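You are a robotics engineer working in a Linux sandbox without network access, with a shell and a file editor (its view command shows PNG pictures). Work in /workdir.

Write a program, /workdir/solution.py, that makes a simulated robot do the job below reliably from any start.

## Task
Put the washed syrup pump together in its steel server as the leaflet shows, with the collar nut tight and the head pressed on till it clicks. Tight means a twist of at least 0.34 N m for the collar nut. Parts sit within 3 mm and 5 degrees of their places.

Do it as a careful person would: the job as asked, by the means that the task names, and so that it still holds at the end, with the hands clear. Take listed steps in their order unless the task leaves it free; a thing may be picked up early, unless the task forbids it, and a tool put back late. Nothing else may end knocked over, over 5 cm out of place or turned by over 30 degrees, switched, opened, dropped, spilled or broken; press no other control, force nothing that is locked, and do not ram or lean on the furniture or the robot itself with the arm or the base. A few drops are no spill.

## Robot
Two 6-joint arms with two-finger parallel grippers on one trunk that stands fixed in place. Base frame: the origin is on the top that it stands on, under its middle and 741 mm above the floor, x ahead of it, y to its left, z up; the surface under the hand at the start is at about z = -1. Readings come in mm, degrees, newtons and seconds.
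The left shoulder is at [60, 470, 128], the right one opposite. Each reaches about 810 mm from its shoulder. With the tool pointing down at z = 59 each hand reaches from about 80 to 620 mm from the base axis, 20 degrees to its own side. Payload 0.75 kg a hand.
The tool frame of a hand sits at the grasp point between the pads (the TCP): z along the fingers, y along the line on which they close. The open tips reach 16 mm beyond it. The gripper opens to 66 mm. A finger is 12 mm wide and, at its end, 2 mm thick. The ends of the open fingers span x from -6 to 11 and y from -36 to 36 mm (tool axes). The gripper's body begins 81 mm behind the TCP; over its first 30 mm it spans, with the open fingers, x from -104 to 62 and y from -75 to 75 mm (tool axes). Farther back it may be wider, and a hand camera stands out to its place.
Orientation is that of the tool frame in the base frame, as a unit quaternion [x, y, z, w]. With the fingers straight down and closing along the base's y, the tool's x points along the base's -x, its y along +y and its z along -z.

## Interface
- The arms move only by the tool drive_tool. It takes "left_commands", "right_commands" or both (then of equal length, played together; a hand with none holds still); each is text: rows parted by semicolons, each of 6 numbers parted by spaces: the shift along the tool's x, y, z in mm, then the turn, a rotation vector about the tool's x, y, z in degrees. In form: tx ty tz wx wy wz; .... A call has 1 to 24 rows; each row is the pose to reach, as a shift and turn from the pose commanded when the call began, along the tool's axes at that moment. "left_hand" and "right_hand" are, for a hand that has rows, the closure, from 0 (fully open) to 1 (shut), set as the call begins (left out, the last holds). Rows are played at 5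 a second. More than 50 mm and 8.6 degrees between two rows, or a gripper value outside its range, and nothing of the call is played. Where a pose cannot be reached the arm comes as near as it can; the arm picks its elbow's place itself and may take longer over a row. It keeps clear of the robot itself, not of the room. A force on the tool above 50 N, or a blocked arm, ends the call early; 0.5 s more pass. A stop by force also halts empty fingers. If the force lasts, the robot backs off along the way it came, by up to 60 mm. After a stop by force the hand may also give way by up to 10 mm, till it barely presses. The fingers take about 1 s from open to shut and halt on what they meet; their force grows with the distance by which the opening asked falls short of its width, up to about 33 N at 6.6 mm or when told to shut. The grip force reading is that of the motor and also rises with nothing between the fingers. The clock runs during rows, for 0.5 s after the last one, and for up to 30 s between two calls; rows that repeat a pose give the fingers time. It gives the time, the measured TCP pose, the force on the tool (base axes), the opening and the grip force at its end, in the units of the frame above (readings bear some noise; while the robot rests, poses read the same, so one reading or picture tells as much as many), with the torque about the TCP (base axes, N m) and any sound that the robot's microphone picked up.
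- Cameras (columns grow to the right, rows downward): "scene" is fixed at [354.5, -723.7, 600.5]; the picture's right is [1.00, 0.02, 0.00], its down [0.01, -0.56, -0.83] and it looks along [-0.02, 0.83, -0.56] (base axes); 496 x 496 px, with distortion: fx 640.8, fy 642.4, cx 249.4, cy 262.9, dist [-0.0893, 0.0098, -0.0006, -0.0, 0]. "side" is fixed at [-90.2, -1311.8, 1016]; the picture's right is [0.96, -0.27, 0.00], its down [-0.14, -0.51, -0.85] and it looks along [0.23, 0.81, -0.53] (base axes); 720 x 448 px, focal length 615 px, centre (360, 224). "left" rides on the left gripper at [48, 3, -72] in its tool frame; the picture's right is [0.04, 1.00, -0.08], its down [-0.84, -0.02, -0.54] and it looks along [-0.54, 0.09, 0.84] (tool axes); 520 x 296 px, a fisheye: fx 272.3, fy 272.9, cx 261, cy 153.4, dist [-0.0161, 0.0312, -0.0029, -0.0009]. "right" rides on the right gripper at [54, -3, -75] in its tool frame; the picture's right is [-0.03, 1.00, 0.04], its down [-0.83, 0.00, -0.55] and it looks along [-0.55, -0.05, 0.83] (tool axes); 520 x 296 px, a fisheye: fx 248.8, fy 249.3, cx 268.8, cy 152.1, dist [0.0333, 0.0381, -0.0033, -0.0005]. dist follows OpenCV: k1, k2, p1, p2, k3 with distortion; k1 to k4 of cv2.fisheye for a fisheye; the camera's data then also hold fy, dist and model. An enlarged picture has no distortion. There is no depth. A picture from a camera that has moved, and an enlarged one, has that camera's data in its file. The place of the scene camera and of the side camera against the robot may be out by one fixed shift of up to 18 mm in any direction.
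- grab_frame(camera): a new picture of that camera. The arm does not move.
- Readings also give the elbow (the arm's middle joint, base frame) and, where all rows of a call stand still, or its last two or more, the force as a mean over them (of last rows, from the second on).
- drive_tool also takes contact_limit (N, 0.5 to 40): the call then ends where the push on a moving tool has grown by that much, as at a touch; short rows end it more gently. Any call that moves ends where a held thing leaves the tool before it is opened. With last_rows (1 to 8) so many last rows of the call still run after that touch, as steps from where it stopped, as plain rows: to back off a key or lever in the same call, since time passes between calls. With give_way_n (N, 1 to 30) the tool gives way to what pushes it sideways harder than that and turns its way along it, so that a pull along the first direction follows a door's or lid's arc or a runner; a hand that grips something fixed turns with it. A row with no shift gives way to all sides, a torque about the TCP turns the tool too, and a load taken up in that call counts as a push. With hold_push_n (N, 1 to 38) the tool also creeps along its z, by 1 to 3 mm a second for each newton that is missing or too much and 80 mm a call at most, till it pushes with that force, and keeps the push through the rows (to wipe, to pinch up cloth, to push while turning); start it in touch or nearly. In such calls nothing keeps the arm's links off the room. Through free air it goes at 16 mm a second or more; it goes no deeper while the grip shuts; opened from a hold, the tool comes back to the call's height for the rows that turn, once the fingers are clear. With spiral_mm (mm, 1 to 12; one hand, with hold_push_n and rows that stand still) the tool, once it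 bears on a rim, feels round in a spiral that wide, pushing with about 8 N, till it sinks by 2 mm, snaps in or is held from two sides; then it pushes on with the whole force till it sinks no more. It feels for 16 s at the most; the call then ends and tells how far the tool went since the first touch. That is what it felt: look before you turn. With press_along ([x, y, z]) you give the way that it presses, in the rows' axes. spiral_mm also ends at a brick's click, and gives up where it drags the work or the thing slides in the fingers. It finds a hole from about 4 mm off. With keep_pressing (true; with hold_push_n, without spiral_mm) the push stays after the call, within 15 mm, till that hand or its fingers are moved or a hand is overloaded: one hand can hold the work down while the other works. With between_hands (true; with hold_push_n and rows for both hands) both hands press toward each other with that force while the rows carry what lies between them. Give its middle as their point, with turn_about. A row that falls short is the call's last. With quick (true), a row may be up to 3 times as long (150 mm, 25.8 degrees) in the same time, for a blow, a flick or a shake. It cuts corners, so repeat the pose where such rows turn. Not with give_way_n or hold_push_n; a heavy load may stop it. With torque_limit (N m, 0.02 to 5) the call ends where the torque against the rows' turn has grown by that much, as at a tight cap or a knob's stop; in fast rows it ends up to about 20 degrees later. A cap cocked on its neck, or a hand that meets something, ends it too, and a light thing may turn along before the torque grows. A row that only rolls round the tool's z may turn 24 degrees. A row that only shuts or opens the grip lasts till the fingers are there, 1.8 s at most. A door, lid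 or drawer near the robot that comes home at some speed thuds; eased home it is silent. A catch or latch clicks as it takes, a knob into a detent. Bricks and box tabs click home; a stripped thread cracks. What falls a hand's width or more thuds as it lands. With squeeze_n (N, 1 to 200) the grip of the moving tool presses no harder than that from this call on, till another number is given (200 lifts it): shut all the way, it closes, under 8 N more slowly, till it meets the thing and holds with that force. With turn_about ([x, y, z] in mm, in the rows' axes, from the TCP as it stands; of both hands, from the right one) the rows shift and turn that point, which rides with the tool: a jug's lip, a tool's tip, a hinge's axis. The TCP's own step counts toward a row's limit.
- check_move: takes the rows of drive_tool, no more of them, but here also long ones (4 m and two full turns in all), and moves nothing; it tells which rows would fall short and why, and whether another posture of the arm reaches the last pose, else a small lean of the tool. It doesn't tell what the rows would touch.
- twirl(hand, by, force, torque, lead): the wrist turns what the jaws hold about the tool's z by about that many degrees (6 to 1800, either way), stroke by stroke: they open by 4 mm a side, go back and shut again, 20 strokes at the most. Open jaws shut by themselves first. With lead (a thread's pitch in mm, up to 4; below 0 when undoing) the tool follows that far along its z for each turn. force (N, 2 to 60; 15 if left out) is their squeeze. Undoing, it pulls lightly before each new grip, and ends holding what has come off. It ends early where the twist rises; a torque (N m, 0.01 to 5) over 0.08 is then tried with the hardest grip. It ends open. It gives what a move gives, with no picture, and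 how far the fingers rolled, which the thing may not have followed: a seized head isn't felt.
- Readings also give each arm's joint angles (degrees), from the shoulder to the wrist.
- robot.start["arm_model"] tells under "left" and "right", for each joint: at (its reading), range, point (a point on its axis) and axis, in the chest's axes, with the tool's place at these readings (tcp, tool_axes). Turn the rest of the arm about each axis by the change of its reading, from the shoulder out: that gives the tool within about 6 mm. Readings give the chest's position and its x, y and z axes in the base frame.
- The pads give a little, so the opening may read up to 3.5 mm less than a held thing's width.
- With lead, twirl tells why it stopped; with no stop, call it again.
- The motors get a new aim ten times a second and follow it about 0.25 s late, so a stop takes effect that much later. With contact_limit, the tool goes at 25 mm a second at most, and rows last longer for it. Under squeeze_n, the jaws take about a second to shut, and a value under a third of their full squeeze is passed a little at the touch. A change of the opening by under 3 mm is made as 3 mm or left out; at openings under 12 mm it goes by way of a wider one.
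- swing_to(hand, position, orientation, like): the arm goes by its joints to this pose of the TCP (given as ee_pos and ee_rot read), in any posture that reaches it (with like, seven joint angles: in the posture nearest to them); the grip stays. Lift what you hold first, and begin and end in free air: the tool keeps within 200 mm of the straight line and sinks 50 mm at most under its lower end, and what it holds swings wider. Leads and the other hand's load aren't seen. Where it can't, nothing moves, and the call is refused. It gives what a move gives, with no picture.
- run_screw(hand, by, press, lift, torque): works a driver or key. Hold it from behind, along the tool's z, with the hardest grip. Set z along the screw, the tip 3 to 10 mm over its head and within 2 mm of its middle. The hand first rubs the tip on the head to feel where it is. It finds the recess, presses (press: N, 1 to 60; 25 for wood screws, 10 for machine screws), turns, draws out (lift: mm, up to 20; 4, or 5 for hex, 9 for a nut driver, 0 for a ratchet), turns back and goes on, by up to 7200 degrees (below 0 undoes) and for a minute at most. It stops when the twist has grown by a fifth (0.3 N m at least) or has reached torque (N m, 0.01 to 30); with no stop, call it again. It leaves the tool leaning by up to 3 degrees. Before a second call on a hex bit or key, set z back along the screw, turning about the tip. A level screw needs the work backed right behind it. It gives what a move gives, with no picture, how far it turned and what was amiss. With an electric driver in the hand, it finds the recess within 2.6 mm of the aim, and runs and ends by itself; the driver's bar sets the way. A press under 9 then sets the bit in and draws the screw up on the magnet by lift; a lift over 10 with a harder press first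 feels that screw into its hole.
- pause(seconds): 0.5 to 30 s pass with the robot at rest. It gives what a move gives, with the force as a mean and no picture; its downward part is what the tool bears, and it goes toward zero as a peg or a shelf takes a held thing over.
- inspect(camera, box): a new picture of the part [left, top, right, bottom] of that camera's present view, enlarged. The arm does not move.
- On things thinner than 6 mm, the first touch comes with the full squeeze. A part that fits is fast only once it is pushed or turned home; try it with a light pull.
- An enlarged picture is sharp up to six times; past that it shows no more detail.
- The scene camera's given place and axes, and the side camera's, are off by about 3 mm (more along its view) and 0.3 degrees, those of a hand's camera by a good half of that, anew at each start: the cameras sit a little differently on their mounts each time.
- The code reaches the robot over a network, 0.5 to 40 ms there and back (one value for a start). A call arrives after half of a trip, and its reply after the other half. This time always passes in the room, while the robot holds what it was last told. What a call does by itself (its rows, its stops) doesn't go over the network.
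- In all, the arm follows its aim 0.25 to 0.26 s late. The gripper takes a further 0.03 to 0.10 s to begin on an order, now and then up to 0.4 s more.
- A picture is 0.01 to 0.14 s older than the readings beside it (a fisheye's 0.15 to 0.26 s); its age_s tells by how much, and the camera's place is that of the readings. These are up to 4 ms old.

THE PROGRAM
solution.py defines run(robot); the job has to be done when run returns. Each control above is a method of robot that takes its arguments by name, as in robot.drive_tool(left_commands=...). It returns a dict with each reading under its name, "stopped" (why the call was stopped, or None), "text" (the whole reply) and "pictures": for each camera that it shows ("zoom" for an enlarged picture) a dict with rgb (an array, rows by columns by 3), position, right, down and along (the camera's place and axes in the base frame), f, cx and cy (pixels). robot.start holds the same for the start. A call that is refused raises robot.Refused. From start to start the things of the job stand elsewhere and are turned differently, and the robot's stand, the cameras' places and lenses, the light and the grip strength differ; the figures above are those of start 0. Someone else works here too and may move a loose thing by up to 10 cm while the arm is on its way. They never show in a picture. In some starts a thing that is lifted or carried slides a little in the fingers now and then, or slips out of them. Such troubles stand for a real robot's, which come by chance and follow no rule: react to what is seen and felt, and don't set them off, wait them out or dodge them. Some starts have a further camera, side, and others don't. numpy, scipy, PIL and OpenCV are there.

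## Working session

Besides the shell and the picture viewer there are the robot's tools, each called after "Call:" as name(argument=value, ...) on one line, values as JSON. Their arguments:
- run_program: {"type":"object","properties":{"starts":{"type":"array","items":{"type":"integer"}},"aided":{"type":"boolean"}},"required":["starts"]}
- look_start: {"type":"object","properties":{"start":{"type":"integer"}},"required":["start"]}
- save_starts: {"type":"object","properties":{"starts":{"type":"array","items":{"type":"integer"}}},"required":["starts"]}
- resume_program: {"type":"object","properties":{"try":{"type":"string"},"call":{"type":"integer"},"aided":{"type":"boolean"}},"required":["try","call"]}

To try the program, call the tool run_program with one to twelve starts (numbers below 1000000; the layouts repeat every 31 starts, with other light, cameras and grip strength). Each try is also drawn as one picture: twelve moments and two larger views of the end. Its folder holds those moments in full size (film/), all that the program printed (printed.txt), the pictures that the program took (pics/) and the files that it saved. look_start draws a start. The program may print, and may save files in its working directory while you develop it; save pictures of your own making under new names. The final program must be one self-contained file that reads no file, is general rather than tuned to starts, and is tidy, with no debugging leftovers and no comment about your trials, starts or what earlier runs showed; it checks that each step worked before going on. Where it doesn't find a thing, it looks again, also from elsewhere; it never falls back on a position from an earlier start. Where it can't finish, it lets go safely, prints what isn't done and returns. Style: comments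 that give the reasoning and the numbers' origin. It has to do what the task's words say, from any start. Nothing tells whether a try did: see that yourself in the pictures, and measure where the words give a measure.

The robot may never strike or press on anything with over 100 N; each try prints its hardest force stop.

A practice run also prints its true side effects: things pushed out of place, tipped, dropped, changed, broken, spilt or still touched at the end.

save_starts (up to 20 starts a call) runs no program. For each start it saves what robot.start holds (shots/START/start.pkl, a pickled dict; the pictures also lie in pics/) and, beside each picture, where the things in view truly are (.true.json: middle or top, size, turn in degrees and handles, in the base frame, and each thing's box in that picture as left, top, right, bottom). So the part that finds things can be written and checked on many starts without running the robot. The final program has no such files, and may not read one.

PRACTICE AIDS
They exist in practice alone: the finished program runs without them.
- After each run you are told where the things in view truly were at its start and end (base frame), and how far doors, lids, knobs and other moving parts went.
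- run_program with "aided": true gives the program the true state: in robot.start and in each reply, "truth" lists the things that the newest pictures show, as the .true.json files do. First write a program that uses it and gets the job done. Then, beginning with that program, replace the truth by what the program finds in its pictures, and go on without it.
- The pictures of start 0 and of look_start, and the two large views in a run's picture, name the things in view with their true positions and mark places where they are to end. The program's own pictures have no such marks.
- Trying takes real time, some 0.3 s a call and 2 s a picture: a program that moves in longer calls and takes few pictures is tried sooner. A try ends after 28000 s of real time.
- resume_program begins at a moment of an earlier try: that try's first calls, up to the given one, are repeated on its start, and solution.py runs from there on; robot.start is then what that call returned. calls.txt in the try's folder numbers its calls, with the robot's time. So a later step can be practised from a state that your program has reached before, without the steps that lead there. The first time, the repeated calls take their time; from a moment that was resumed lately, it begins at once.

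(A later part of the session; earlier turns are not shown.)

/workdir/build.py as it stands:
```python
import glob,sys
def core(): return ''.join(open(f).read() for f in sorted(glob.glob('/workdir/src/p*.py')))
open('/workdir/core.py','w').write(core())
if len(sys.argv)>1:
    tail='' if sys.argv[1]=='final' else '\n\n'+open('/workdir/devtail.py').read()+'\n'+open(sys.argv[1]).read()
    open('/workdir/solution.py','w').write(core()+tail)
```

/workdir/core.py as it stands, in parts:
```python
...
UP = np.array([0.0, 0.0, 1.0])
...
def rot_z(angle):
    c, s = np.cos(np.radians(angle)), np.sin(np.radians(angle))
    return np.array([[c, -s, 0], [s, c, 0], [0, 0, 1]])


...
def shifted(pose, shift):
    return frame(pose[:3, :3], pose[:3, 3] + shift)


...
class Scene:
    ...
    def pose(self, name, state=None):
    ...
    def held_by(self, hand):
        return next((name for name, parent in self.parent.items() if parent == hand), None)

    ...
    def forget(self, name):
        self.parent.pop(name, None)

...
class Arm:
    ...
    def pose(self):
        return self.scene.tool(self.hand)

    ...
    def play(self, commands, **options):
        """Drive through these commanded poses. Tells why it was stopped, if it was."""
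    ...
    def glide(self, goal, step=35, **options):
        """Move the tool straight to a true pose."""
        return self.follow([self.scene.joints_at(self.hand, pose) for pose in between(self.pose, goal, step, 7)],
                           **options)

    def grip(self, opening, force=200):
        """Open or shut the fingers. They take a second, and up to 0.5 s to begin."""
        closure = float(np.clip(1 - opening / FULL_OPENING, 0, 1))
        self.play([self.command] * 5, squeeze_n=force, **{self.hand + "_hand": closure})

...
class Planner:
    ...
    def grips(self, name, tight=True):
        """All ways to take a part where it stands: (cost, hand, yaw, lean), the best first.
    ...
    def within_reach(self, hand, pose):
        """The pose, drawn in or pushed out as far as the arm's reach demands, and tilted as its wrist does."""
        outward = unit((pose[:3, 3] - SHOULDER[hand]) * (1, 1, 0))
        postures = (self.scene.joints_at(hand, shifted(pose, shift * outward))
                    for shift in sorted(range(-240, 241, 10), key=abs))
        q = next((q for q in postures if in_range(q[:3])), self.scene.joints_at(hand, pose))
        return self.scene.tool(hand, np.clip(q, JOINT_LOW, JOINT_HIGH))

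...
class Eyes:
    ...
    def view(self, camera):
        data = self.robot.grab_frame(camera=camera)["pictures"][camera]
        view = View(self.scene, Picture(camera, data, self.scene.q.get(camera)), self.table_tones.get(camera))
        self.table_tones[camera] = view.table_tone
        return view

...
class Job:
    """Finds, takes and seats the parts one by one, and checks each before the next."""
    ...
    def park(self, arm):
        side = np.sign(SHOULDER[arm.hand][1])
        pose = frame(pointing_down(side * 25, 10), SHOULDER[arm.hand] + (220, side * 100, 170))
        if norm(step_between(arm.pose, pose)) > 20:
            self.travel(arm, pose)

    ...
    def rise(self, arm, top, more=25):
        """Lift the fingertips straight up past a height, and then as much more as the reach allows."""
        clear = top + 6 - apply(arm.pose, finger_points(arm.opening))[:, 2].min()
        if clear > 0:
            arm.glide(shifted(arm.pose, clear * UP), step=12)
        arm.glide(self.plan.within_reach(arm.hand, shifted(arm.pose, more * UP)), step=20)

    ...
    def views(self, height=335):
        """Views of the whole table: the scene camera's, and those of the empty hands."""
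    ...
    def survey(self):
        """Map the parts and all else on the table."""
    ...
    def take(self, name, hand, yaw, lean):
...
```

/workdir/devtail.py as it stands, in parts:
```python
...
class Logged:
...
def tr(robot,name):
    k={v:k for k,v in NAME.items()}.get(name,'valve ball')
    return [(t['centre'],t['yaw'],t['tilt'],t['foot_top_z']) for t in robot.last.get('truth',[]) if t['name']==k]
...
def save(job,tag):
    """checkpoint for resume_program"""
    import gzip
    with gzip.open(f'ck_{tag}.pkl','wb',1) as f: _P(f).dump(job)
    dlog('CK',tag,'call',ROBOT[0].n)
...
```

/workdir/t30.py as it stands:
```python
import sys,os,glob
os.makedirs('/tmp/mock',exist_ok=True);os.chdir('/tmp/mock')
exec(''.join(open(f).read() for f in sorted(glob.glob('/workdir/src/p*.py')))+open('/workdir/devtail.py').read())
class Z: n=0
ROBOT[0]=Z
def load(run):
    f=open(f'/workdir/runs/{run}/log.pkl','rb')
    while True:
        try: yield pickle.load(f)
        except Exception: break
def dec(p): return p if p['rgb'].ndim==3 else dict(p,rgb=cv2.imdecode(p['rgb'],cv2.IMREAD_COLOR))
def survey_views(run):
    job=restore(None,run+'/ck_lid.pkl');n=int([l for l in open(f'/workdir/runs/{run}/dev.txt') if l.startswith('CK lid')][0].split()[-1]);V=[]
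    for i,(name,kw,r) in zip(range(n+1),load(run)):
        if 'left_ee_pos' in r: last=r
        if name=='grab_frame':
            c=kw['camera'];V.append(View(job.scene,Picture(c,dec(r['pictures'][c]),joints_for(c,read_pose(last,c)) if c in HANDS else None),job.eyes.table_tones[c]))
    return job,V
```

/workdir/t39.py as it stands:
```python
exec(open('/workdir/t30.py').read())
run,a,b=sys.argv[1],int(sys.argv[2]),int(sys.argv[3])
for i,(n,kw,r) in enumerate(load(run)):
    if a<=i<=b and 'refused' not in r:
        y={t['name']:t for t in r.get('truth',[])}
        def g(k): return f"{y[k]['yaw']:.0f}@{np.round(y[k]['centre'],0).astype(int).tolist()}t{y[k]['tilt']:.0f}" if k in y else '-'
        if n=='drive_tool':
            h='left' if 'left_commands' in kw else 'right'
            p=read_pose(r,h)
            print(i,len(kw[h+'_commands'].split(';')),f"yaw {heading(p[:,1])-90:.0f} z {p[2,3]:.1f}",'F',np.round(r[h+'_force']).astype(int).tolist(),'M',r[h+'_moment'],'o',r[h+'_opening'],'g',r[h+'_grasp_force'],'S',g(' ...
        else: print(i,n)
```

```bash
cd /workdir && python3 t39.py 037_start65 542 600 | cut -c1-150 | sed 's/ g [0-9.]*//; s/t0//g'
```

```text
542 5 yaw -223 z 126.0 F [6, 8, 2] M [-0.05, -0.01, 0.02] o 54.4 S -85@[409, -49, 44] L -85 N 165@[408, -50, 118]  
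543 10 yaw -254 z 125.8 F [-4, -5, -1] M [0.08, -0.2, 0.04] o 54.4 S -85@[408, -50, 44] L -85 N 134@[408, -51, 118]  
544 10 yaw 75 z 125.5 F [0, -1, -1] M [-0.07, -0.01, 0.06] o 54.4 S -85@[408, -50, 44] L -86 N 103@[408, -50, 118]  
545 10 yaw 44 z 125.4 F [-7, -8, 0] M [0.12, -0.08, 0.19] o 54.4 S -103@[407, -48, 44] L -104 N 72@[407, -48, 118]  
546 10 yaw 13 z 125.5 F [-2, -1, 0] M [0.1, -0.05, 0.1] o 54.4 S -133@[407, -47, 44] L -134 N 41@[407, -47, 118]  
547 10 yaw -18 z 125.5 F [5, 8, 0] M [0.07, -0.06, 0.16] o 54.4 S -164@[407, -47, 44] L -164 N 10@[407, -47, 118]  
548 8 yaw -42 z 125.4 F [8, 9, 3] M [-0.32, 0.33, 0.08] o 54.4 S 173@[407, -47, 44] L 172 N -14@[407, -47, 118]  
549 5 yaw -43 z 125.9 F [-2, -2, -3] M [0.11, -0.07, -0.01] o 65.9 S 173@[407, -47, 44] L 172 N -14@[407, -47, 118]  
550 24 yaw -222 z 125.2 F [6, 9, 2] M [-0.12, 0.04, -0.02] o 65.9 S 173@[407, -47, 44] L 172 N -14@[407, -47, 118]  
551 3 yaw -222 z 125.2 F [6, 8, 2] M [-0.08, 0.06, 0.01] o 65.9 S 173@[407, -47, 44] L 172 N -14@[407, -47, 118]  
552 inspect
553 4 yaw -222 z 125.9 F [6, 9, 1] M [-0.11, 0.04, 0.0] o 65.9 S 173@[407, -47, 44] L 172 N -14@[407, -47, 118]  
554 4 yaw -222 z 127.6 F [0, 0, -1] M [-0.01, -0.02, 0.03] o 65.9 S 173@[407, -47, 44] L 172 N -14@[407, -47, 118]  
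555 4 yaw -222 z 129.2 F [5, 5, 0] M [-0.05, 0.0, 0.01] o 65.9 S 173@[407, -47, 44] L 172 N -14@[407, -47, 118]  
556 4 yaw -222 z 123.1 F [5, 7, 1] M [-0.04, 0.01, 0.02] o 65.9 S 173@[407, -47, 44] L 172 N -14@[407, -47, 118]  
557 4 yaw -222 z 127.6 F [-1, -1, -3] M [0.11, -0.07, 0.0] o 65.9 S 173@[407, -47, 44] L 172 N -14@[407, -47, 118]  
558 4 yaw -222 z 127.6 F [0, -1, -1] M [-0.13, 0.07, 0.03] o 65.9 S 173@[407, -47, 44] L 172 N -14@[407, -47, 118]  
559 4 yaw -223 z 127.7 F [6, 6, 1] M [-0.14, 0.01, 0.04] o 65.9 S 173@[407, -47, 44] L 172 N -14@[407, -47, 118]  
560 4 yaw -222 z 128.0 F [6, 7, 2] M [-0.04, 0.06, -0.01] o 65.9 S 173@[407, -47, 44] L 172 N -14@[407, -47, 118]  
561 5 yaw -222 z 128.4 F [3, 4, -1] M [-0.05, 0.09, 0.03] o 54.4 S 172@[407, -48, 44] L 172 N -14@[407, -48, 118]  
562 10 yaw -230 z 128.4 F [3, 4, 3] M [0.07, -0.16, -0.18] o 54.4 S 163@[406, -48, 44] L 164 N -22@[406, -48, 118] stopped in row 4 
563 5 yaw -229 z 128.4 F [-2, -2, -1] M [0.02, -0.1, -0.01] o 65.9 S 163@[406, -48, 44] L 163 N -23@[407, -47, 118]  
564 12 yaw 68 z 124.5 F [-5, -6, -1] M [0.03, -0.03, 0.01] o 65.9 S 163@[406, -48, 44] L 163 N -23@[407, -47, 118]  
565 inspect
566 4 yaw 68 z 125.7 F [-6, -6, -2] M [0.0, -0.02, -0.04] o 65.9 S 163@[406, -48, 44] L 163 N -23@[407, -47, 118]  
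567 4 yaw 68 z 126.6 F [-4, -7, -2] M [0.09, -0.1, 0.06] o 65.9 S 163@[406, -48, 44] L 163 N -23@[407, -47, 118]  
568 5 yaw 68 z 126.6 F [-1, 0, -1] M [-0.1, -0.07, 0.06] o 54.4 S 163@[407, -48, 44] L 163 N -23@[407, -47, 118]  
569 2 yaw 68 z 126.5 F [2, 4, 13] M [-0.27, 0.35, 0.09] o 54.4 S 163@[407, -48, 44] L 163 N -23@[407, -47, 118]  
570 2 yaw 68 z 126.5 F [-2, -2, 10] M [-0.09, 0.19, 0.11] o 54.4 S 163@[407, -48, 44] L 163 N -23@[407, -47, 118]  
571 2 yaw 68 z 126.5 F [0, 0, 12] M [-0.21, 0.33, 0.13] o 54.4 S 163@[407, -48, 44] L 163 N -23@[407, -47, 118]  
572 2 yaw 68 z 126.5 F [1, 2, 12] M [-0.04, 0.42, 0.05] o 54.4 S 163@[407, -48, 44] L 163 N -23@[407, -47, 118]  
573 3 yaw 68 z 126.5 F [2, 2, 12] M [-0.02, 0.55, 0.37] o 54.4 S 163@[407, -48, 44] L 163 N -23@[407, -47, 118]  
574 3 yaw 66 z 126.5 F [-4, -5, 7] M [0.07, 0.33, 0.28] o 54.4 S 162@[407, -47, 44] L 162 N -25@[407, -47, 118]  
575 3 yaw 65 z 126.6 F [2, 3, 14] M [-0.14, 0.28, 0.26] o 54.4 S 161@[408, -47, 44] L 160 N -26@[408, -47, 118]  
576 3 yaw 63 z 126.6 F [-6, -6, 5] M [0.03, 0.01, 0.29] o 54.4 S 160@[408, -47, 44] L 159 N -27@[408, -47, 118]  
577 3 yaw 62 z 126.6 F [-2, -2, 10] M [-0.16, 0.15, 0.33] o 54.4 S 158@[408, -46, 44] L 158 N -29@[408, -46, 118]  
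578 3 yaw 60 z 126.4 F [1, 3, 16] M [-0.14, 0.26, 0.34] o 54.4 S 157@[408, -46, 44] L 156 N -30@[408, -46, 118]  
579 3 yaw 59 z 126.4 F [3, 2, 15] M [-0.08, 0.21, 0.38] o 54.4 S 156@[409, -45, 44] L 155 N -31@[409, -45, 118]  
580 3 yaw 57 z 126.4 F [4, 4, 16] M [-0.14, 0.18, 0.34] o 54.4 S 154@[409, -45, 44] L 154 N -33@[409, -45, 118]  
581 3 yaw 56 z 126.4 F [4, 4, 19] M [-0.14, 0.29, 0.4] o 54.4 S 153@[409, -45, 44] L 153 N -34@[409, -45, 118]  
582 3 yaw 54 z 126.3 F [4, 6, 18] M [-0.11, 0.23, 0.4] o 54.4 S 152@[409, -45, 44] L 151 N -36@[409, -45, 118]  
583 3 yaw 53 z 126.5 F [5, 5, 18] M [-0.14, 0.26, 0.37] o 54.4 S 150@[409, -45, 44] L 150 N -38@[409, -45, 118]  
584 3 yaw 52 z 126.4 F [3, 4, 19] M [-0.14, 0.25, 0.41] o 54.4 S 149@[410, -45, 44] L 149 N -39@[410, -45, 118]  
585 3 yaw 50 z 126.4 F [-3, -4, 14] M [0.08, -0.02, 0.48] o 54.4 S 148@[410, -45, 44] L 147 N -40@[410, -45, 118]  
586 3 yaw 48 z 126.1 F [1, 1, 20] M [-0.09, 0.16, 0.37] o 54.4 S 146@[410, -44, 44] L 146 N -42@[410, -44, 118]  
587 3 yaw 47 z 126.1 F [-3, -4, 17] M [-0.13, -0.09, 0.45] o 54.4 S 145@[410, -44, 44] L 145 N -43@[410, -44, 118]  
588 3 yaw 46 z 125.9 F [0, -1, 21] M [-0.17, -0.12, 0.52] o 54.4 S 144@[410, -44, 44] L 143 N -44@[410, -44, 118]  
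589 3 yaw 45 z 125.8 F [3, 3, 24] M [-0.35, 0.04, 0.48] o 54.4 S 143@[410, -44, 44] L 142 N -45@[410, -44, 118]  
590 3 yaw 43 z 125.7 F [-4, -4, 17] M [-0.08, -0.16, 0.5] o 54.4 S 142@[411, -44, 44] L 141 N -47@[411, -44, 118]  
591 3 yaw 42 z 125.6 F [-1, 0, 23] M [-0.28, 0.0, 0.49] o 54.4 S 141@[411, -44, 44] L 140 N -48@[411, -44, 118]  
592 3 yaw 40 z 125.5 F [0, 1, 23] M [-0.26, 0.02, 0.52] o 54.4 S 139@[411, -43, 44] L 139 N -49@[411, -43, 118]  
593 3 yaw 38 z 125.5 F [-1, 1, 22] M [-0.29, -0.02, 0.45] o 54.4 S 138@[411, -43, 44] L 137 N -51@[411, -43, 118]  
594 3 yaw 37 z 125.3 F [2, 4, 27] M [-0.41, -0.01, 0.53] o 54.4 S 137@[411, -43, 44] L 136 N -52@[411, -43, 118]  
595 3 yaw 35 z 125.1 F [-4, -4, 18] M [-0.1, -0.21, 0.54] o 54.4 S 135@[412, -42, 44] L 135 N -53@[412, -42, 118]  
596 3 yaw 35 z 125.1 F [-3, -2, 20] M [-0.24, -0.12, 0.51] o 54.4 S 135@[412, -42, 44] L 135 N -54@[412, -42, 118]  
597 2 yaw 35 z 125.3 F [-1, -2, 4] M [-0.38, -0.15, 0.04] o 54.4 S 135@[412, -42, 44] L 135 N -54@[412, -42, 118]  
598 5 yaw 35 z 125.3 F [-2, -2, 0] M [-0.1, 0.05, 0.0] o 65.9 S 135@[412, -42, 44] L 135 N -54@[412, -42, 118]  
599 5 yaw 48 z 127.3 F [-5, -5, -2] M [0.08, -0.1, -0.02] o 65.9 S 135@[412, -42, 44] L 135 N -54@[412, -42, 118]  
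600 5 yaw 47 z 130.2 F [6, 7, 1] M [-0.11, 0.13, -0.02] o 65.9 S 135@[412, -42, 44] L 135 N -54@[412, -42, 118]  
```

```bash
cd /workdir && python3 t39.py 037_start67 447 525 | cut -c1-150 | sed 's/ g [0-9.]*//; s/t0//g' | grep -v "o 65"
```

```text
447 5 yaw -242 z 120.0 F [1, -2, 2] M [0.01, 0.02, 0.03] o 51.4 S 88@[245, -392, 40] L -93 N 11@[245, -392, 112]  
448 10 yaw 87 z 119.9 F [-5, -4, 0] M [-0.06, -0.27, 0.03] o 51.4 S 88@[245, -392, 40] L -92 N -20@[246, -392, 112]  
449 10 yaw 56 z 119.9 F [-5, 0, 1] M [-0.11, -0.16, 0.09] o 51.4 S 88@[245, -392, 40] L -92 N -51@[246, -392, 112]  
450 10 yaw 25 z 119.8 F [3, 2, 0] M [-0.09, 0.01, 0.02] o 51.4 S 88@[245, -392, 40] L -92 N -83@[245, -393, 112]  
451 10 yaw -6 z 119.8 F [2, 1, -2] M [0.1, -0.08, 0.13] o 51.1 S 78@[245, -395, 40] L -103 N -114@[245, -395, 111]  
452 10 yaw -37 z 119.1 F [4, 2, 0] M [0.03, -0.1, 0.17] o 51.1 S 49@[244, -395, 40] L -132 N -145@[244, -395, 111]  
453 8 yaw -61 z 119.1 F [3, 0, 0] M [0.07, -0.12, 0.21] o 51.1 S 26@[245, -396, 40] L -155 N -169@[245, -396, 111]  
456 inspect
462 5 yaw 48 z 120.6 F [0, -2, 2] M [0.27, 0.25, 0.04] o 52.5 S 26@[245, -396, 40] L -155 N -169@[244, -395, 111]  
463 2 yaw 48 z 120.6 F [-4, -2, 6] M [0.22, 0.38, 0.09] o 52.5 S 26@[245, -396, 40] L -154 N -169@[245, -395, 111]  
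464 2 yaw 48 z 120.2 F [-5, -3, 18] M [-0.09, 0.28, 0.11] o 52.5 S 26@[245, -396, 40] L -154 N -168@[245, -395, 111]  
465 2 yaw 48 z 119.7 F [-4, -2, 20] M [-0.14, 0.23, 0.1] o 52.5 S 26@[245, -396, 40] L -154 N -168@[245, -395, 111]  
466 3 yaw 48 z 119.7 F [-2, -1, 15] M [-0.03, -0.05, 0.28] o 52.5 S 26@[245, -396, 40] L -154 N -168@[245, -395, 111]  
467 3 yaw 46 z 119.6 F [-1, -1, 10] M [-0.05, 0.12, 0.36] o 52.5 S 25@[245, -395, 40] L -155 N -170@[245, -395, 111]  
468 3 yaw 45 z 119.4 F [0, 1, 8] M [-0.05, 0.02, 0.32] o 52.5 S 24@[245, -395, 40] L -157 N -171@[245, -395, 111]  
469 3 yaw 43 z 119.2 F [-1, -1, 8] M [-0.08, 0.09, 0.3] o 52.5 S 23@[245, -395, 40] L -158 N -172@[245, -395, 111]  
470 3 yaw 42 z 118.7 F [-4, -1, 17] M [-0.16, 0.17, 0.3] o 52.5 S 22@[246, -395, 40] L -158 N -173@[246, -395, 111]  
471 3 yaw 40 z 118.6 F [-2, 0, 11] M [-0.11, 0.13, 0.33] o 52.5 S 22@[246, -395, 40] L -159 N -173@[246, -395, 111]  
472 3 yaw 39 z 118.2 F [-2, 0, 14] M [-0.09, 0.14, 0.29] o 52.5 S 22@[246, -395, 40] L -159 N -173@[246, -395, 111]  
473 3 yaw 37 z 117.1 F [0, 0, 17] M [-0.09, 0.19, 0.18] o 52.5 S 22@[246, -395, 40] L -159 N -174@[246, -395, 111]  
474 3 yaw 35 z 116.6 F [-2, 1, 14] M [-0.13, 0.12, 0.24] o 52.2 S 22@[246, -395, 40] L -159 N -174@[246, -395, 111]  
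475 3 yaw 33 z 115.4 F [-2, 0, 16] M [-0.03, 0.18, 0.05] o 52.2 S 22@[246, -395, 40] L -159 N -174@[246, -395, 111]  
476 3 yaw 30 z 114.2 F [0, 0, 12] M [-0.06, 0.12, -0.03] o 51.4 S 22@[246, -395, 40] L -159 N -174@[246, -395, 111]  
477 3 yaw 30 z 113.9 F [-2, 1, 16] M [-0.03, 0.07, 0.02] o 51.4 S 22@[246, -395, 40] L -159 N -174@[246, -395, 111]  
478 3 yaw 29 z 113.8 F [-1, 0, 11] M [0.06, 0.11, 0.27] o 51.4 S 22@[246, -395, 40] L -159 N -174@[246, -395, 111]  
479 3 yaw 28 z 113.7 F [-1, 0, 11] M [-0.03, 0.13, 0.31] o 51.1 S 22@[246, -395, 40] L -159 N -174@[246, -395, 111]  
480 3 yaw 26 z 113.3 F [-3, -1, 14] M [0.11, 0.19, 0.41] o 51.1 S 21@[246, -395, 40] L -159 N -174@[246, -395, 111]  
481 3 yaw 25 z 113.3 F [-2, 0, 14] M [-0.08, 0.07, 0.4] o 51.1 S 20@[246, -395, 40] L -160 N -175@[246, -395, 111]  
482 3 yaw 24 z 113.0 F [-1, 1, 12] M [-0.06, 0.02, 0.39] o 51.1 S 19@[246, -395, 40] L -161 N -176@[246, -395, 111]  
483 3 yaw 22 z 112.5 F [-2, 1, 14] M [-0.13, 0.07, 0.33] o 51.1 S 18@[246, -395, 40] L -163 N -177@[246, -395, 111]  
484 3 yaw 21 z 112.3 F [-1, 0, 11] M [-0.01, -0.01, 0.42] o 51.1 S 17@[246, -395, 40] L -164 N -179@[246, -395, 111]  
485 3 yaw 19 z 112.1 F [-1, 0, 11] M [-0.01, 0.0, 0.41] o 51.1 S 15@[246, -395, 40] L -165 N 180@[246, -395, 111]  
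486 3 yaw 18 z 111.9 F [0, 0, 7] M [0.02, -0.09, 0.37] o 51.1 S 14@[246, -395, 40] L -166 N 179@[246, -395, 111]  
487 3 yaw 16 z 111.7 F [-1, 0, 9] M [0.02, -0.07, 0.34] o 51.1 S 13@[246, -395, 40] L -168 N 177@[246, -395, 111]  
488 3 yaw 15 z 111.5 F [-1, 0, 9] M [0.25, 0.03, 0.38] o 51.1 S 11@[246, -395, 40] L -170 N 175@[246, -395, 111]  
489 3 yaw 13 z 111.4 F [-1, 0, 10] M [-0.08, 0.11, 0.29] o 51.1 S 10@[246, -395, 40] L -171 N 174@[246, -395, 111]  
490 3 yaw 12 z 111.3 F [0, 0, 7] M [0.03, 0.0, 0.37] o 51.1 S 8@[246, -395, 40] L -172 N 173@[246, -395, 111]  
491 2 yaw 12 z 111.5 F [-2, 1, 0] M [-0.27, -0.17, -0.02] o 51.1 S 8@[246, -395, 40] L -172 N 173@[245, -395, 111]  
494 inspect
497 5 yaw -242 z 121.3 F [-1, 0, 1] M [0.06, -0.13, 0.0] o 52.5 S 8@[246, -395, 40] L -172 N 173@[245, -395, 111]  
498 10 yaw 87 z 120.9 F [-4, 0, -1] M [-0.05, -0.1, 0.23] o 52.5 S -20@[246, -394, 40] L 160 N 145@[246, -394, 111]  
501 inspect
505 5 yaw 48 z 122.1 F [0, 0, 1] M [0.03, -0.07, -0.07] o 51.4 S -20@[246, -394, 40] L 160 N 145@[247, -394, 111]  
506 2 yaw 48 z 122.2 F [2, 1, 5] M [0.0, 0.33, -0.03] o 51.4 S -20@[246, -394, 40] L 160 N 145@[247, -393, 111]  
507 2 yaw 48 z 122.1 F [-1, -1, 11] M [0.04, 0.53, -0.09] o 51.4 S -20@[246, -394, 40] L 160 N 145@[247, -393, 111]  
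508 2 yaw 48 z 122.1 F [-4, -2, 14] M [0.01, 0.47, -0.01] o 51.4 S -20@[246, -394, 40] L 160 N 145@[247, -393, 111]  
509 3 yaw 48 z 122.0 F [-1, 0, 10] M [0.02, 0.28, 0.23] o 51.1 S -20@[247, -394, 40] L 160 N 145@[247, -393, 111]  
510 3 yaw 46 z 121.9 F [0, 0, 7] M [-0.08, 0.16, 0.27] o 51.1 S -20@[247, -394, 40] L 159 N 144@[247, -393, 111]  
511 3 yaw 45 z 122.0 F [-2, -2, 16] M [-0.02, 0.3, 0.32] o 51.1 S -21@[247, -393, 40] L 159 N 144@[248, -393, 111]  
512 3 yaw 43 z 121.8 F [0, 0, 9] M [0.01, 0.3, 0.34] o 51.1 S -22@[248, -393, 40] L 157 N 142@[248, -393, 111]  
513 3 yaw 42 z 121.7 F [0, -1, 11] M [-0.05, 0.27, 0.34] o 51.1 S -23@[248, -393, 40] L 156 N 141@[248, -393, 111]  
514 3 yaw 41 z 121.6 F [0, -1, 12] M [-0.01, 0.28, 0.35] o 51.1 S -24@[249, -393, 40] L 155 N 140@[249, -393, 111]  
515 3 yaw 40 z 120.9 F [-1, 0, 20] M [-0.05, 0.34, 0.39] o 51.1 S -25@[249, -393, 40] L 155 N 140@[249, -393, 111]  
516 3 yaw 38 z 120.6 F [-1, 0, 18] M [-0.05, 0.29, 0.43] o 51.1 S -26@[249, -393, 40] L 154 N 138@[249, -393, 111]  
517 3 yaw 37 z 120.6 F [0, -1, 16] M [-0.04, 0.21, 0.4] o 51.1 S -27@[250, -393, 40] L 152 N 137@[250, -393, 111]  
518 3 yaw 35 z 120.3 F [-2, -2, 23] M [0.03, 0.34, 0.43] o 51.1 S -28@[250, -392, 40] L 151 N 136@[250, -392, 111]  
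519 3 yaw 34 z 119.8 F [-3, 0, 24] M [-0.05, 0.13, 0.51] o 51.1 S -29@[251, -392, 40] L 150 N 135@[251, -392, 111]  
520 3 yaw 32 z 119.4 F [0, 1, 21] M [-0.1, 0.27, 0.47] o 51.1 S -31@[251, -392, 40] L 149 N 133@[251, -392, 111]  
521 3 yaw 31 z 119.0 F [1, 1, 24] M [-0.02, 0.28, 0.46] o 51.1 S -32@[251, -392, 40] L 147 N 132@[251, -392, 111]  
522 3 yaw 30 z 118.8 F [-1, 1, 29] M [-0.05, 0.31, 0.63] o 51.1 S -32@[251, -392, 40] L 147 N 131@[251, -392, 111]  
523 2 yaw 30 z 118.9 F [3, -2, 6] M [0.58, 0.23, 0.1] o 51.1 S -32@[251, -392, 40] L 147 N 131@[251, -392, 111]  
```

```bash
cd /workdir && grep -n -B32 -A32 "TROUBLE" runs/037_start62/dev.txt | cut -c1-200
```

```text
35-#122 take lid right open 43.3 lean/twist [ 11.9 -84.7] mid [ 3.34 -0.1   9.36] 
36-#122 fetch lid  cpu23
37-  #126 r lid:74/240/0.2 plu:69/214/1.8 hea:83/145/1.1 ser:89/98/1.3
38-  #127 r lid:72/224/1.1 plu:69/190/2.5 hea:80/145/0.2 ser:86/99/0.8
39-  #128 r lid:70/206/0.9 hea:89/145/1.6 ser:92/98/1.8 plu:74/68/0.9
40-  #132 r lid:71/224/1.0 plu:72/156/1.2 nut:98/125/1.0 hea:86/57/1.1
41-#132 check_mouth lid off [-0.44  0.54  4.54] tilt 0.5 lean 12.3 mid [ 3.34 -0.1   9.58] 
42-  #141 r lid:73/224/0.5 plu:69/154/1.8 nut:98/118/1.3 hea:84/51/2.3
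43-#141 check_mouth lid off [-0.8  -0.62  3.53] tilt 0.6 lean 12.4 mid [ 3.35 -0.11  9.52] 
44-  #150 r lid:75/224/0.9 plu:66/153/2.0 nut:99/120/2.2 hea:84/56/3.0
45-#150 check_mouth lid off [ 0.74 -0.21  2.92] tilt 0.8 lean 12.2 mid [ 3.31 -0.11  9.61] 
46-  #159 r lid:72/224/0.3 plu:67/150/1.1 nut:98/117/1.3 hea:80/54/3.0
47-#159 check_mouth lid off [0.36 0.84 3.21] tilt 1.2 lean 12.2 mid [ 3.29 -0.12  9.65] 
48-#171 press firm True miss [-0.07  1.47  4.52  1.35 -0.75  0.08] F [-3.2, -4.1, 11.5] 
49-  #173 r lid:70/223/0.6 plu:66/157/1.6 nut:99/121/1.4 hea:89/53/3.0
50-#173 check_mouth lid off [-1.21  0.51  4.86] tilt 1.1 lean 13.2 mid [ 3.29 -0.09  9.62] 
51-  #182 r lid:74/223/0.3 plu:64/153/2.0 nut:98/119/2.3 hea:84/57/2.3
52-#182 check_mouth lid off [-0.32  0.42  4.11] tilt 1.9 lean 13.3 mid [ 3.28 -0.09  9.61] 
53-  #191 r lid:74/223/0.2 plu:68/210/1.3 nut:98/126/1.2 hea:83/59/2.1
54-#191 check_mouth lid off [-0.66  0.99  2.59] tilt 0.5 lean 13.3 mid [ 3.31 -0.09  9.64] 
55-  #195 r lid:75/223/0.2 plu:73/179/2.7 nut:98/122/1.4 hea:88/52/2.7
56-#195 check_mouth lid off [-0.59  0.27  2.31] tilt 0.4 lean 13.4 mid [ 3.27 -0.09  9.69] 
57-#200 press firm False miss [ 0.55  1.92  0.5   0.49 -0.16 -0.36] F [-1.4, 0.9, 2.3] 
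58-  #201 r lid:76/225/0.6 plu:71/161/1.1 nut:99/121/0.6 hea:75/48/2.7
59-#201 check_mouth lid off [ 0.66  0.73 -3.98] tilt 0.6 lean 14.4 mid [ 3.2  -0.11  9.74] 
60-#201 enter lid  
61-#203 press firm True miss [-0.36  1.31  6.96 -0.25  0.17 -0.27] F [-2.2, -0.9, 12.5] 
62-#207 seat lid  
63-  #208 r lid:59/237/1.7 plu:64/214/1.5 nut:99/147/0.8 hea:84/102/1.7 cyl:54/92/1.7 ser:100/31/2.1
64-  #209 r lid:63/248/2.7 plu:73/135/4.4 nut:98/131/1.2 hea:97/102/1.9 ser:98/48/0.9
65-#209 measure lid True z 94.0 off [-0.    0.81] tilt 1.2 yaw 0.0 
66-#209 check_seat lid z 94.0 off [-0.    0.81] tilt 1.2 yaw 0.0 seated False TRUE [([211.0, -220.0, 104.0], 81.0, 0, [89.0, 119.0])] 
67:TROUBLE None the lid does not sit right
68-#213 direct lid ['right', 59.0, 10] 
69-  #218 r lid:73/263/0.9 rin:85/121/1.2 plu:79/117/1.0 ser:96/98/2.6 cyl:98/46/1.8
70-  #220 r lid:72/254/2.2 plu:79/146/1.1 rin:82/121/1.5 ser:100/74/3.8 cyl:84/64/1.3
71-  #222 r lid:71/252/1.7 cyl:74/216/0.6 plu:75/214/1.8 rin:81/108/1.8 ser:100/60/4.0
72-  #230 r lid:76/239/0.4 cyl:73/217/1.5 plu:72/215/1.5
73-#230 take lid right open 42.9 lean/twist [ 10.2 -67.8] mid [ 3.28 -0.    8.83] 
74-#230 fetch lid  
75-#238 press firm True miss [ 0.53  0.64  4.58  0.05 -0.83  0.09] F [-3.7, -3.2, 13.1] 
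76-#242 seat lid  
77-  #243 r lid:66/242/1.4 cyl:62/219/1.1 plu:67/214/1.1 rin:78/121/0.7 ser:100/58/2.5
78-  #244 r lid:68/256/2.6 plu:81/150/4.6 rin:86/121/2.0 cyl:84/85/1.4 ser:100/70/2.7
79-#244 measure lid True z 90.7 off [ 0.14 -0.94] tilt 0.7 yaw 0.1 
80-#244 check_seat lid z 90.7 off [0. 0.] tilt 0.0 yaw 0.0 seated True TRUE [([211.0, -220.0, 104.0], 82.0, 0, [89.0, 119.0])] 
81-CK cylinder call 244
82-#244 direct cylinder ['right', 51.0, 15] 
83-  #249 r cyl:89/212/2.3
84-  #251 r cyl:88/214/1.0
85-  #253 r cyl:86/216/1.0
86-  #260 r cyl:87/201/0.3
87-#260 take cylinder right open 41.0 lean/twist [ 15.3 -50.5] mid [ 4.07 -0.07  9.84] 
88-#260 fetch cylinder  
89-  #264 r cyl:92/202/0.4 lid:76/187/1.1 nut:97/110/0.9
90-  #265 r cyl:81/199/0.9 lid:56/166/1.0 nut:95/110/0.3 hea:74/87/0.2 plu:85/61/1.7
91-  #266 r cyl:91/202/0.5 lid:71/187/0.4 nut:95/104/0.5 hea:92/71/3.1 ser:95/63/2.2 plu:81/53/4.0
92-#266 check_mouth cylinder off [-15.13 -45.15  22.56] tilt 0.3 lean 15.3 mid [ 4.04 -0.13  9.9 ] 
93-  #270 r cyl:89/202/0.7 plu:82/193/0.8 nut:99/147/0.4 lid:72/116/2.4 ser:96/55/4.0
94-#270 check_mouth cylinder off [-1.43  0.51  3.37] tilt 0.2 lean 15.3 mid [ 4.   -0.11  9.95] 
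95-  #278 r plu:80/215/0.6 cyl:88/202/0.4 nut:97/147/0.9 lid:63/121/0.9 ser:96/52/2.4
96-#278 check_mouth cylinder off [0.28 0.43 2.83] tilt 0.3 lean 15.4 mid [ 4.   -0.11  9.93] 
97-#280 press firm False miss [0.95 0.08 0.41 0.29 0.19 0.04] F [1.0, 3.2, 1.3] 
98-  #281 r plu:82/215/1.6 cyl:89/202/0.2 nut:99/147/0.5 lid:67/122/0.4 ser:100/53/1.3
99-#281 check_mouth cylinder off [ 1.47 -0.31 -4.58] tilt 0.6 lean 15.1 mid [ 3.95 -0.11 10.02] 
```

```bash
cd /workdir && cat t37.py; python3 t37.py 037_start66 037_start62 037_start63 037_start65 037_start67 037_start78 037_start81 037_start45 2>&1 | tail -30
```

```text
import re,sys,glob,numpy as np
for f in sorted(glob.glob(f'/workdir/runs/{sys.argv[1]}*/dev.txt')):
    last=None;out=[]
    for l in open(f):
        m=re.match(r'#(\d+) take (.*?) (left|right) open .*lean/twist \[\s*(\S+)\s+\S+\s*\] mid \[(.*?)\]',l)
        if m: last=np.r_[float(m[4]),np.array(m[5].split(),float)]
        m=re.match(r'#(\d+) check_mouth (.*?) off .* lean (\S+) mid \[(.*?)\]',l)
        if m:
            v=np.r_[float(m[3]),np.array(m[4].split(),float)];d=v-last;last=v
            if abs(d[0])>1.3 or abs(d[1:]).max()>0.6: out.append(f'#{m[1]} {m[2]} {d.round(1)}')
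    print(f.split('/')[-2],out)
037_start66 ['#110 lid [-0.9  0.6 -0.   2.7]', '#368 nut [-1.   1.2 -0.2 -0.5]', '#583 outlet ball [0.  0.2 0.  0.9]']
```

```bash
cd /workdir && cp -r src src_v4 && cat > e13.py <<'E'
def run(robot):
    R=Logged(robot);job=Job(R);job.survey();sc=job.scene
    rng=np.random.default_rng(int(abs(robot.start['left_ee_pos'][0])*10))
    for name in ('cylinder','plunger','spring','nut','ring','head','inlet ball'):
        try:
            ways=job.plan.grips(name)
            if not ways: continue
            job.take(name,*ways[0][1:]);arm=job.arm
            up=rng.uniform(20,150)
            arm.glide(job.plan.within_reach(arm.hand,shifted(arm.pose,up*UP)))
            side=rot_z(rng.uniform(0,360))@(25,0,0)
            o=arm.opening+8
            arm.play([shifted(arm.command,side*k/3) for k in (1,2,3,3,3,3,3,3)],**{arm.hand+'_hand':1-o/66})
            was=sc.pose(name)[:3,3];sc.forget(name)
            arm.grip(66);job.rise(arm,sc.table,max(0,300-arm.pose[2,3]));job.eyes.view(arm.hand);a=tr(R,name);job.park(arm);job.eyes.view('scene')
            print(name,np.round(was),[(np.round(c).tolist(),t) for c,y,t,f in a],[(np.round(c).tolist(),t) for c,y,t,f in tr(R,name)])
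        except Trouble as e:
            print(name,e);job.arm.grip(66);sc.forget(sc.held_by(job.arm.hand));job.rise(job.arm,sc.table+120)
    save(job,'dropped')
    for v in job.views(): pass
E
python3 build.py e13.py
```

```text
(no output)
```

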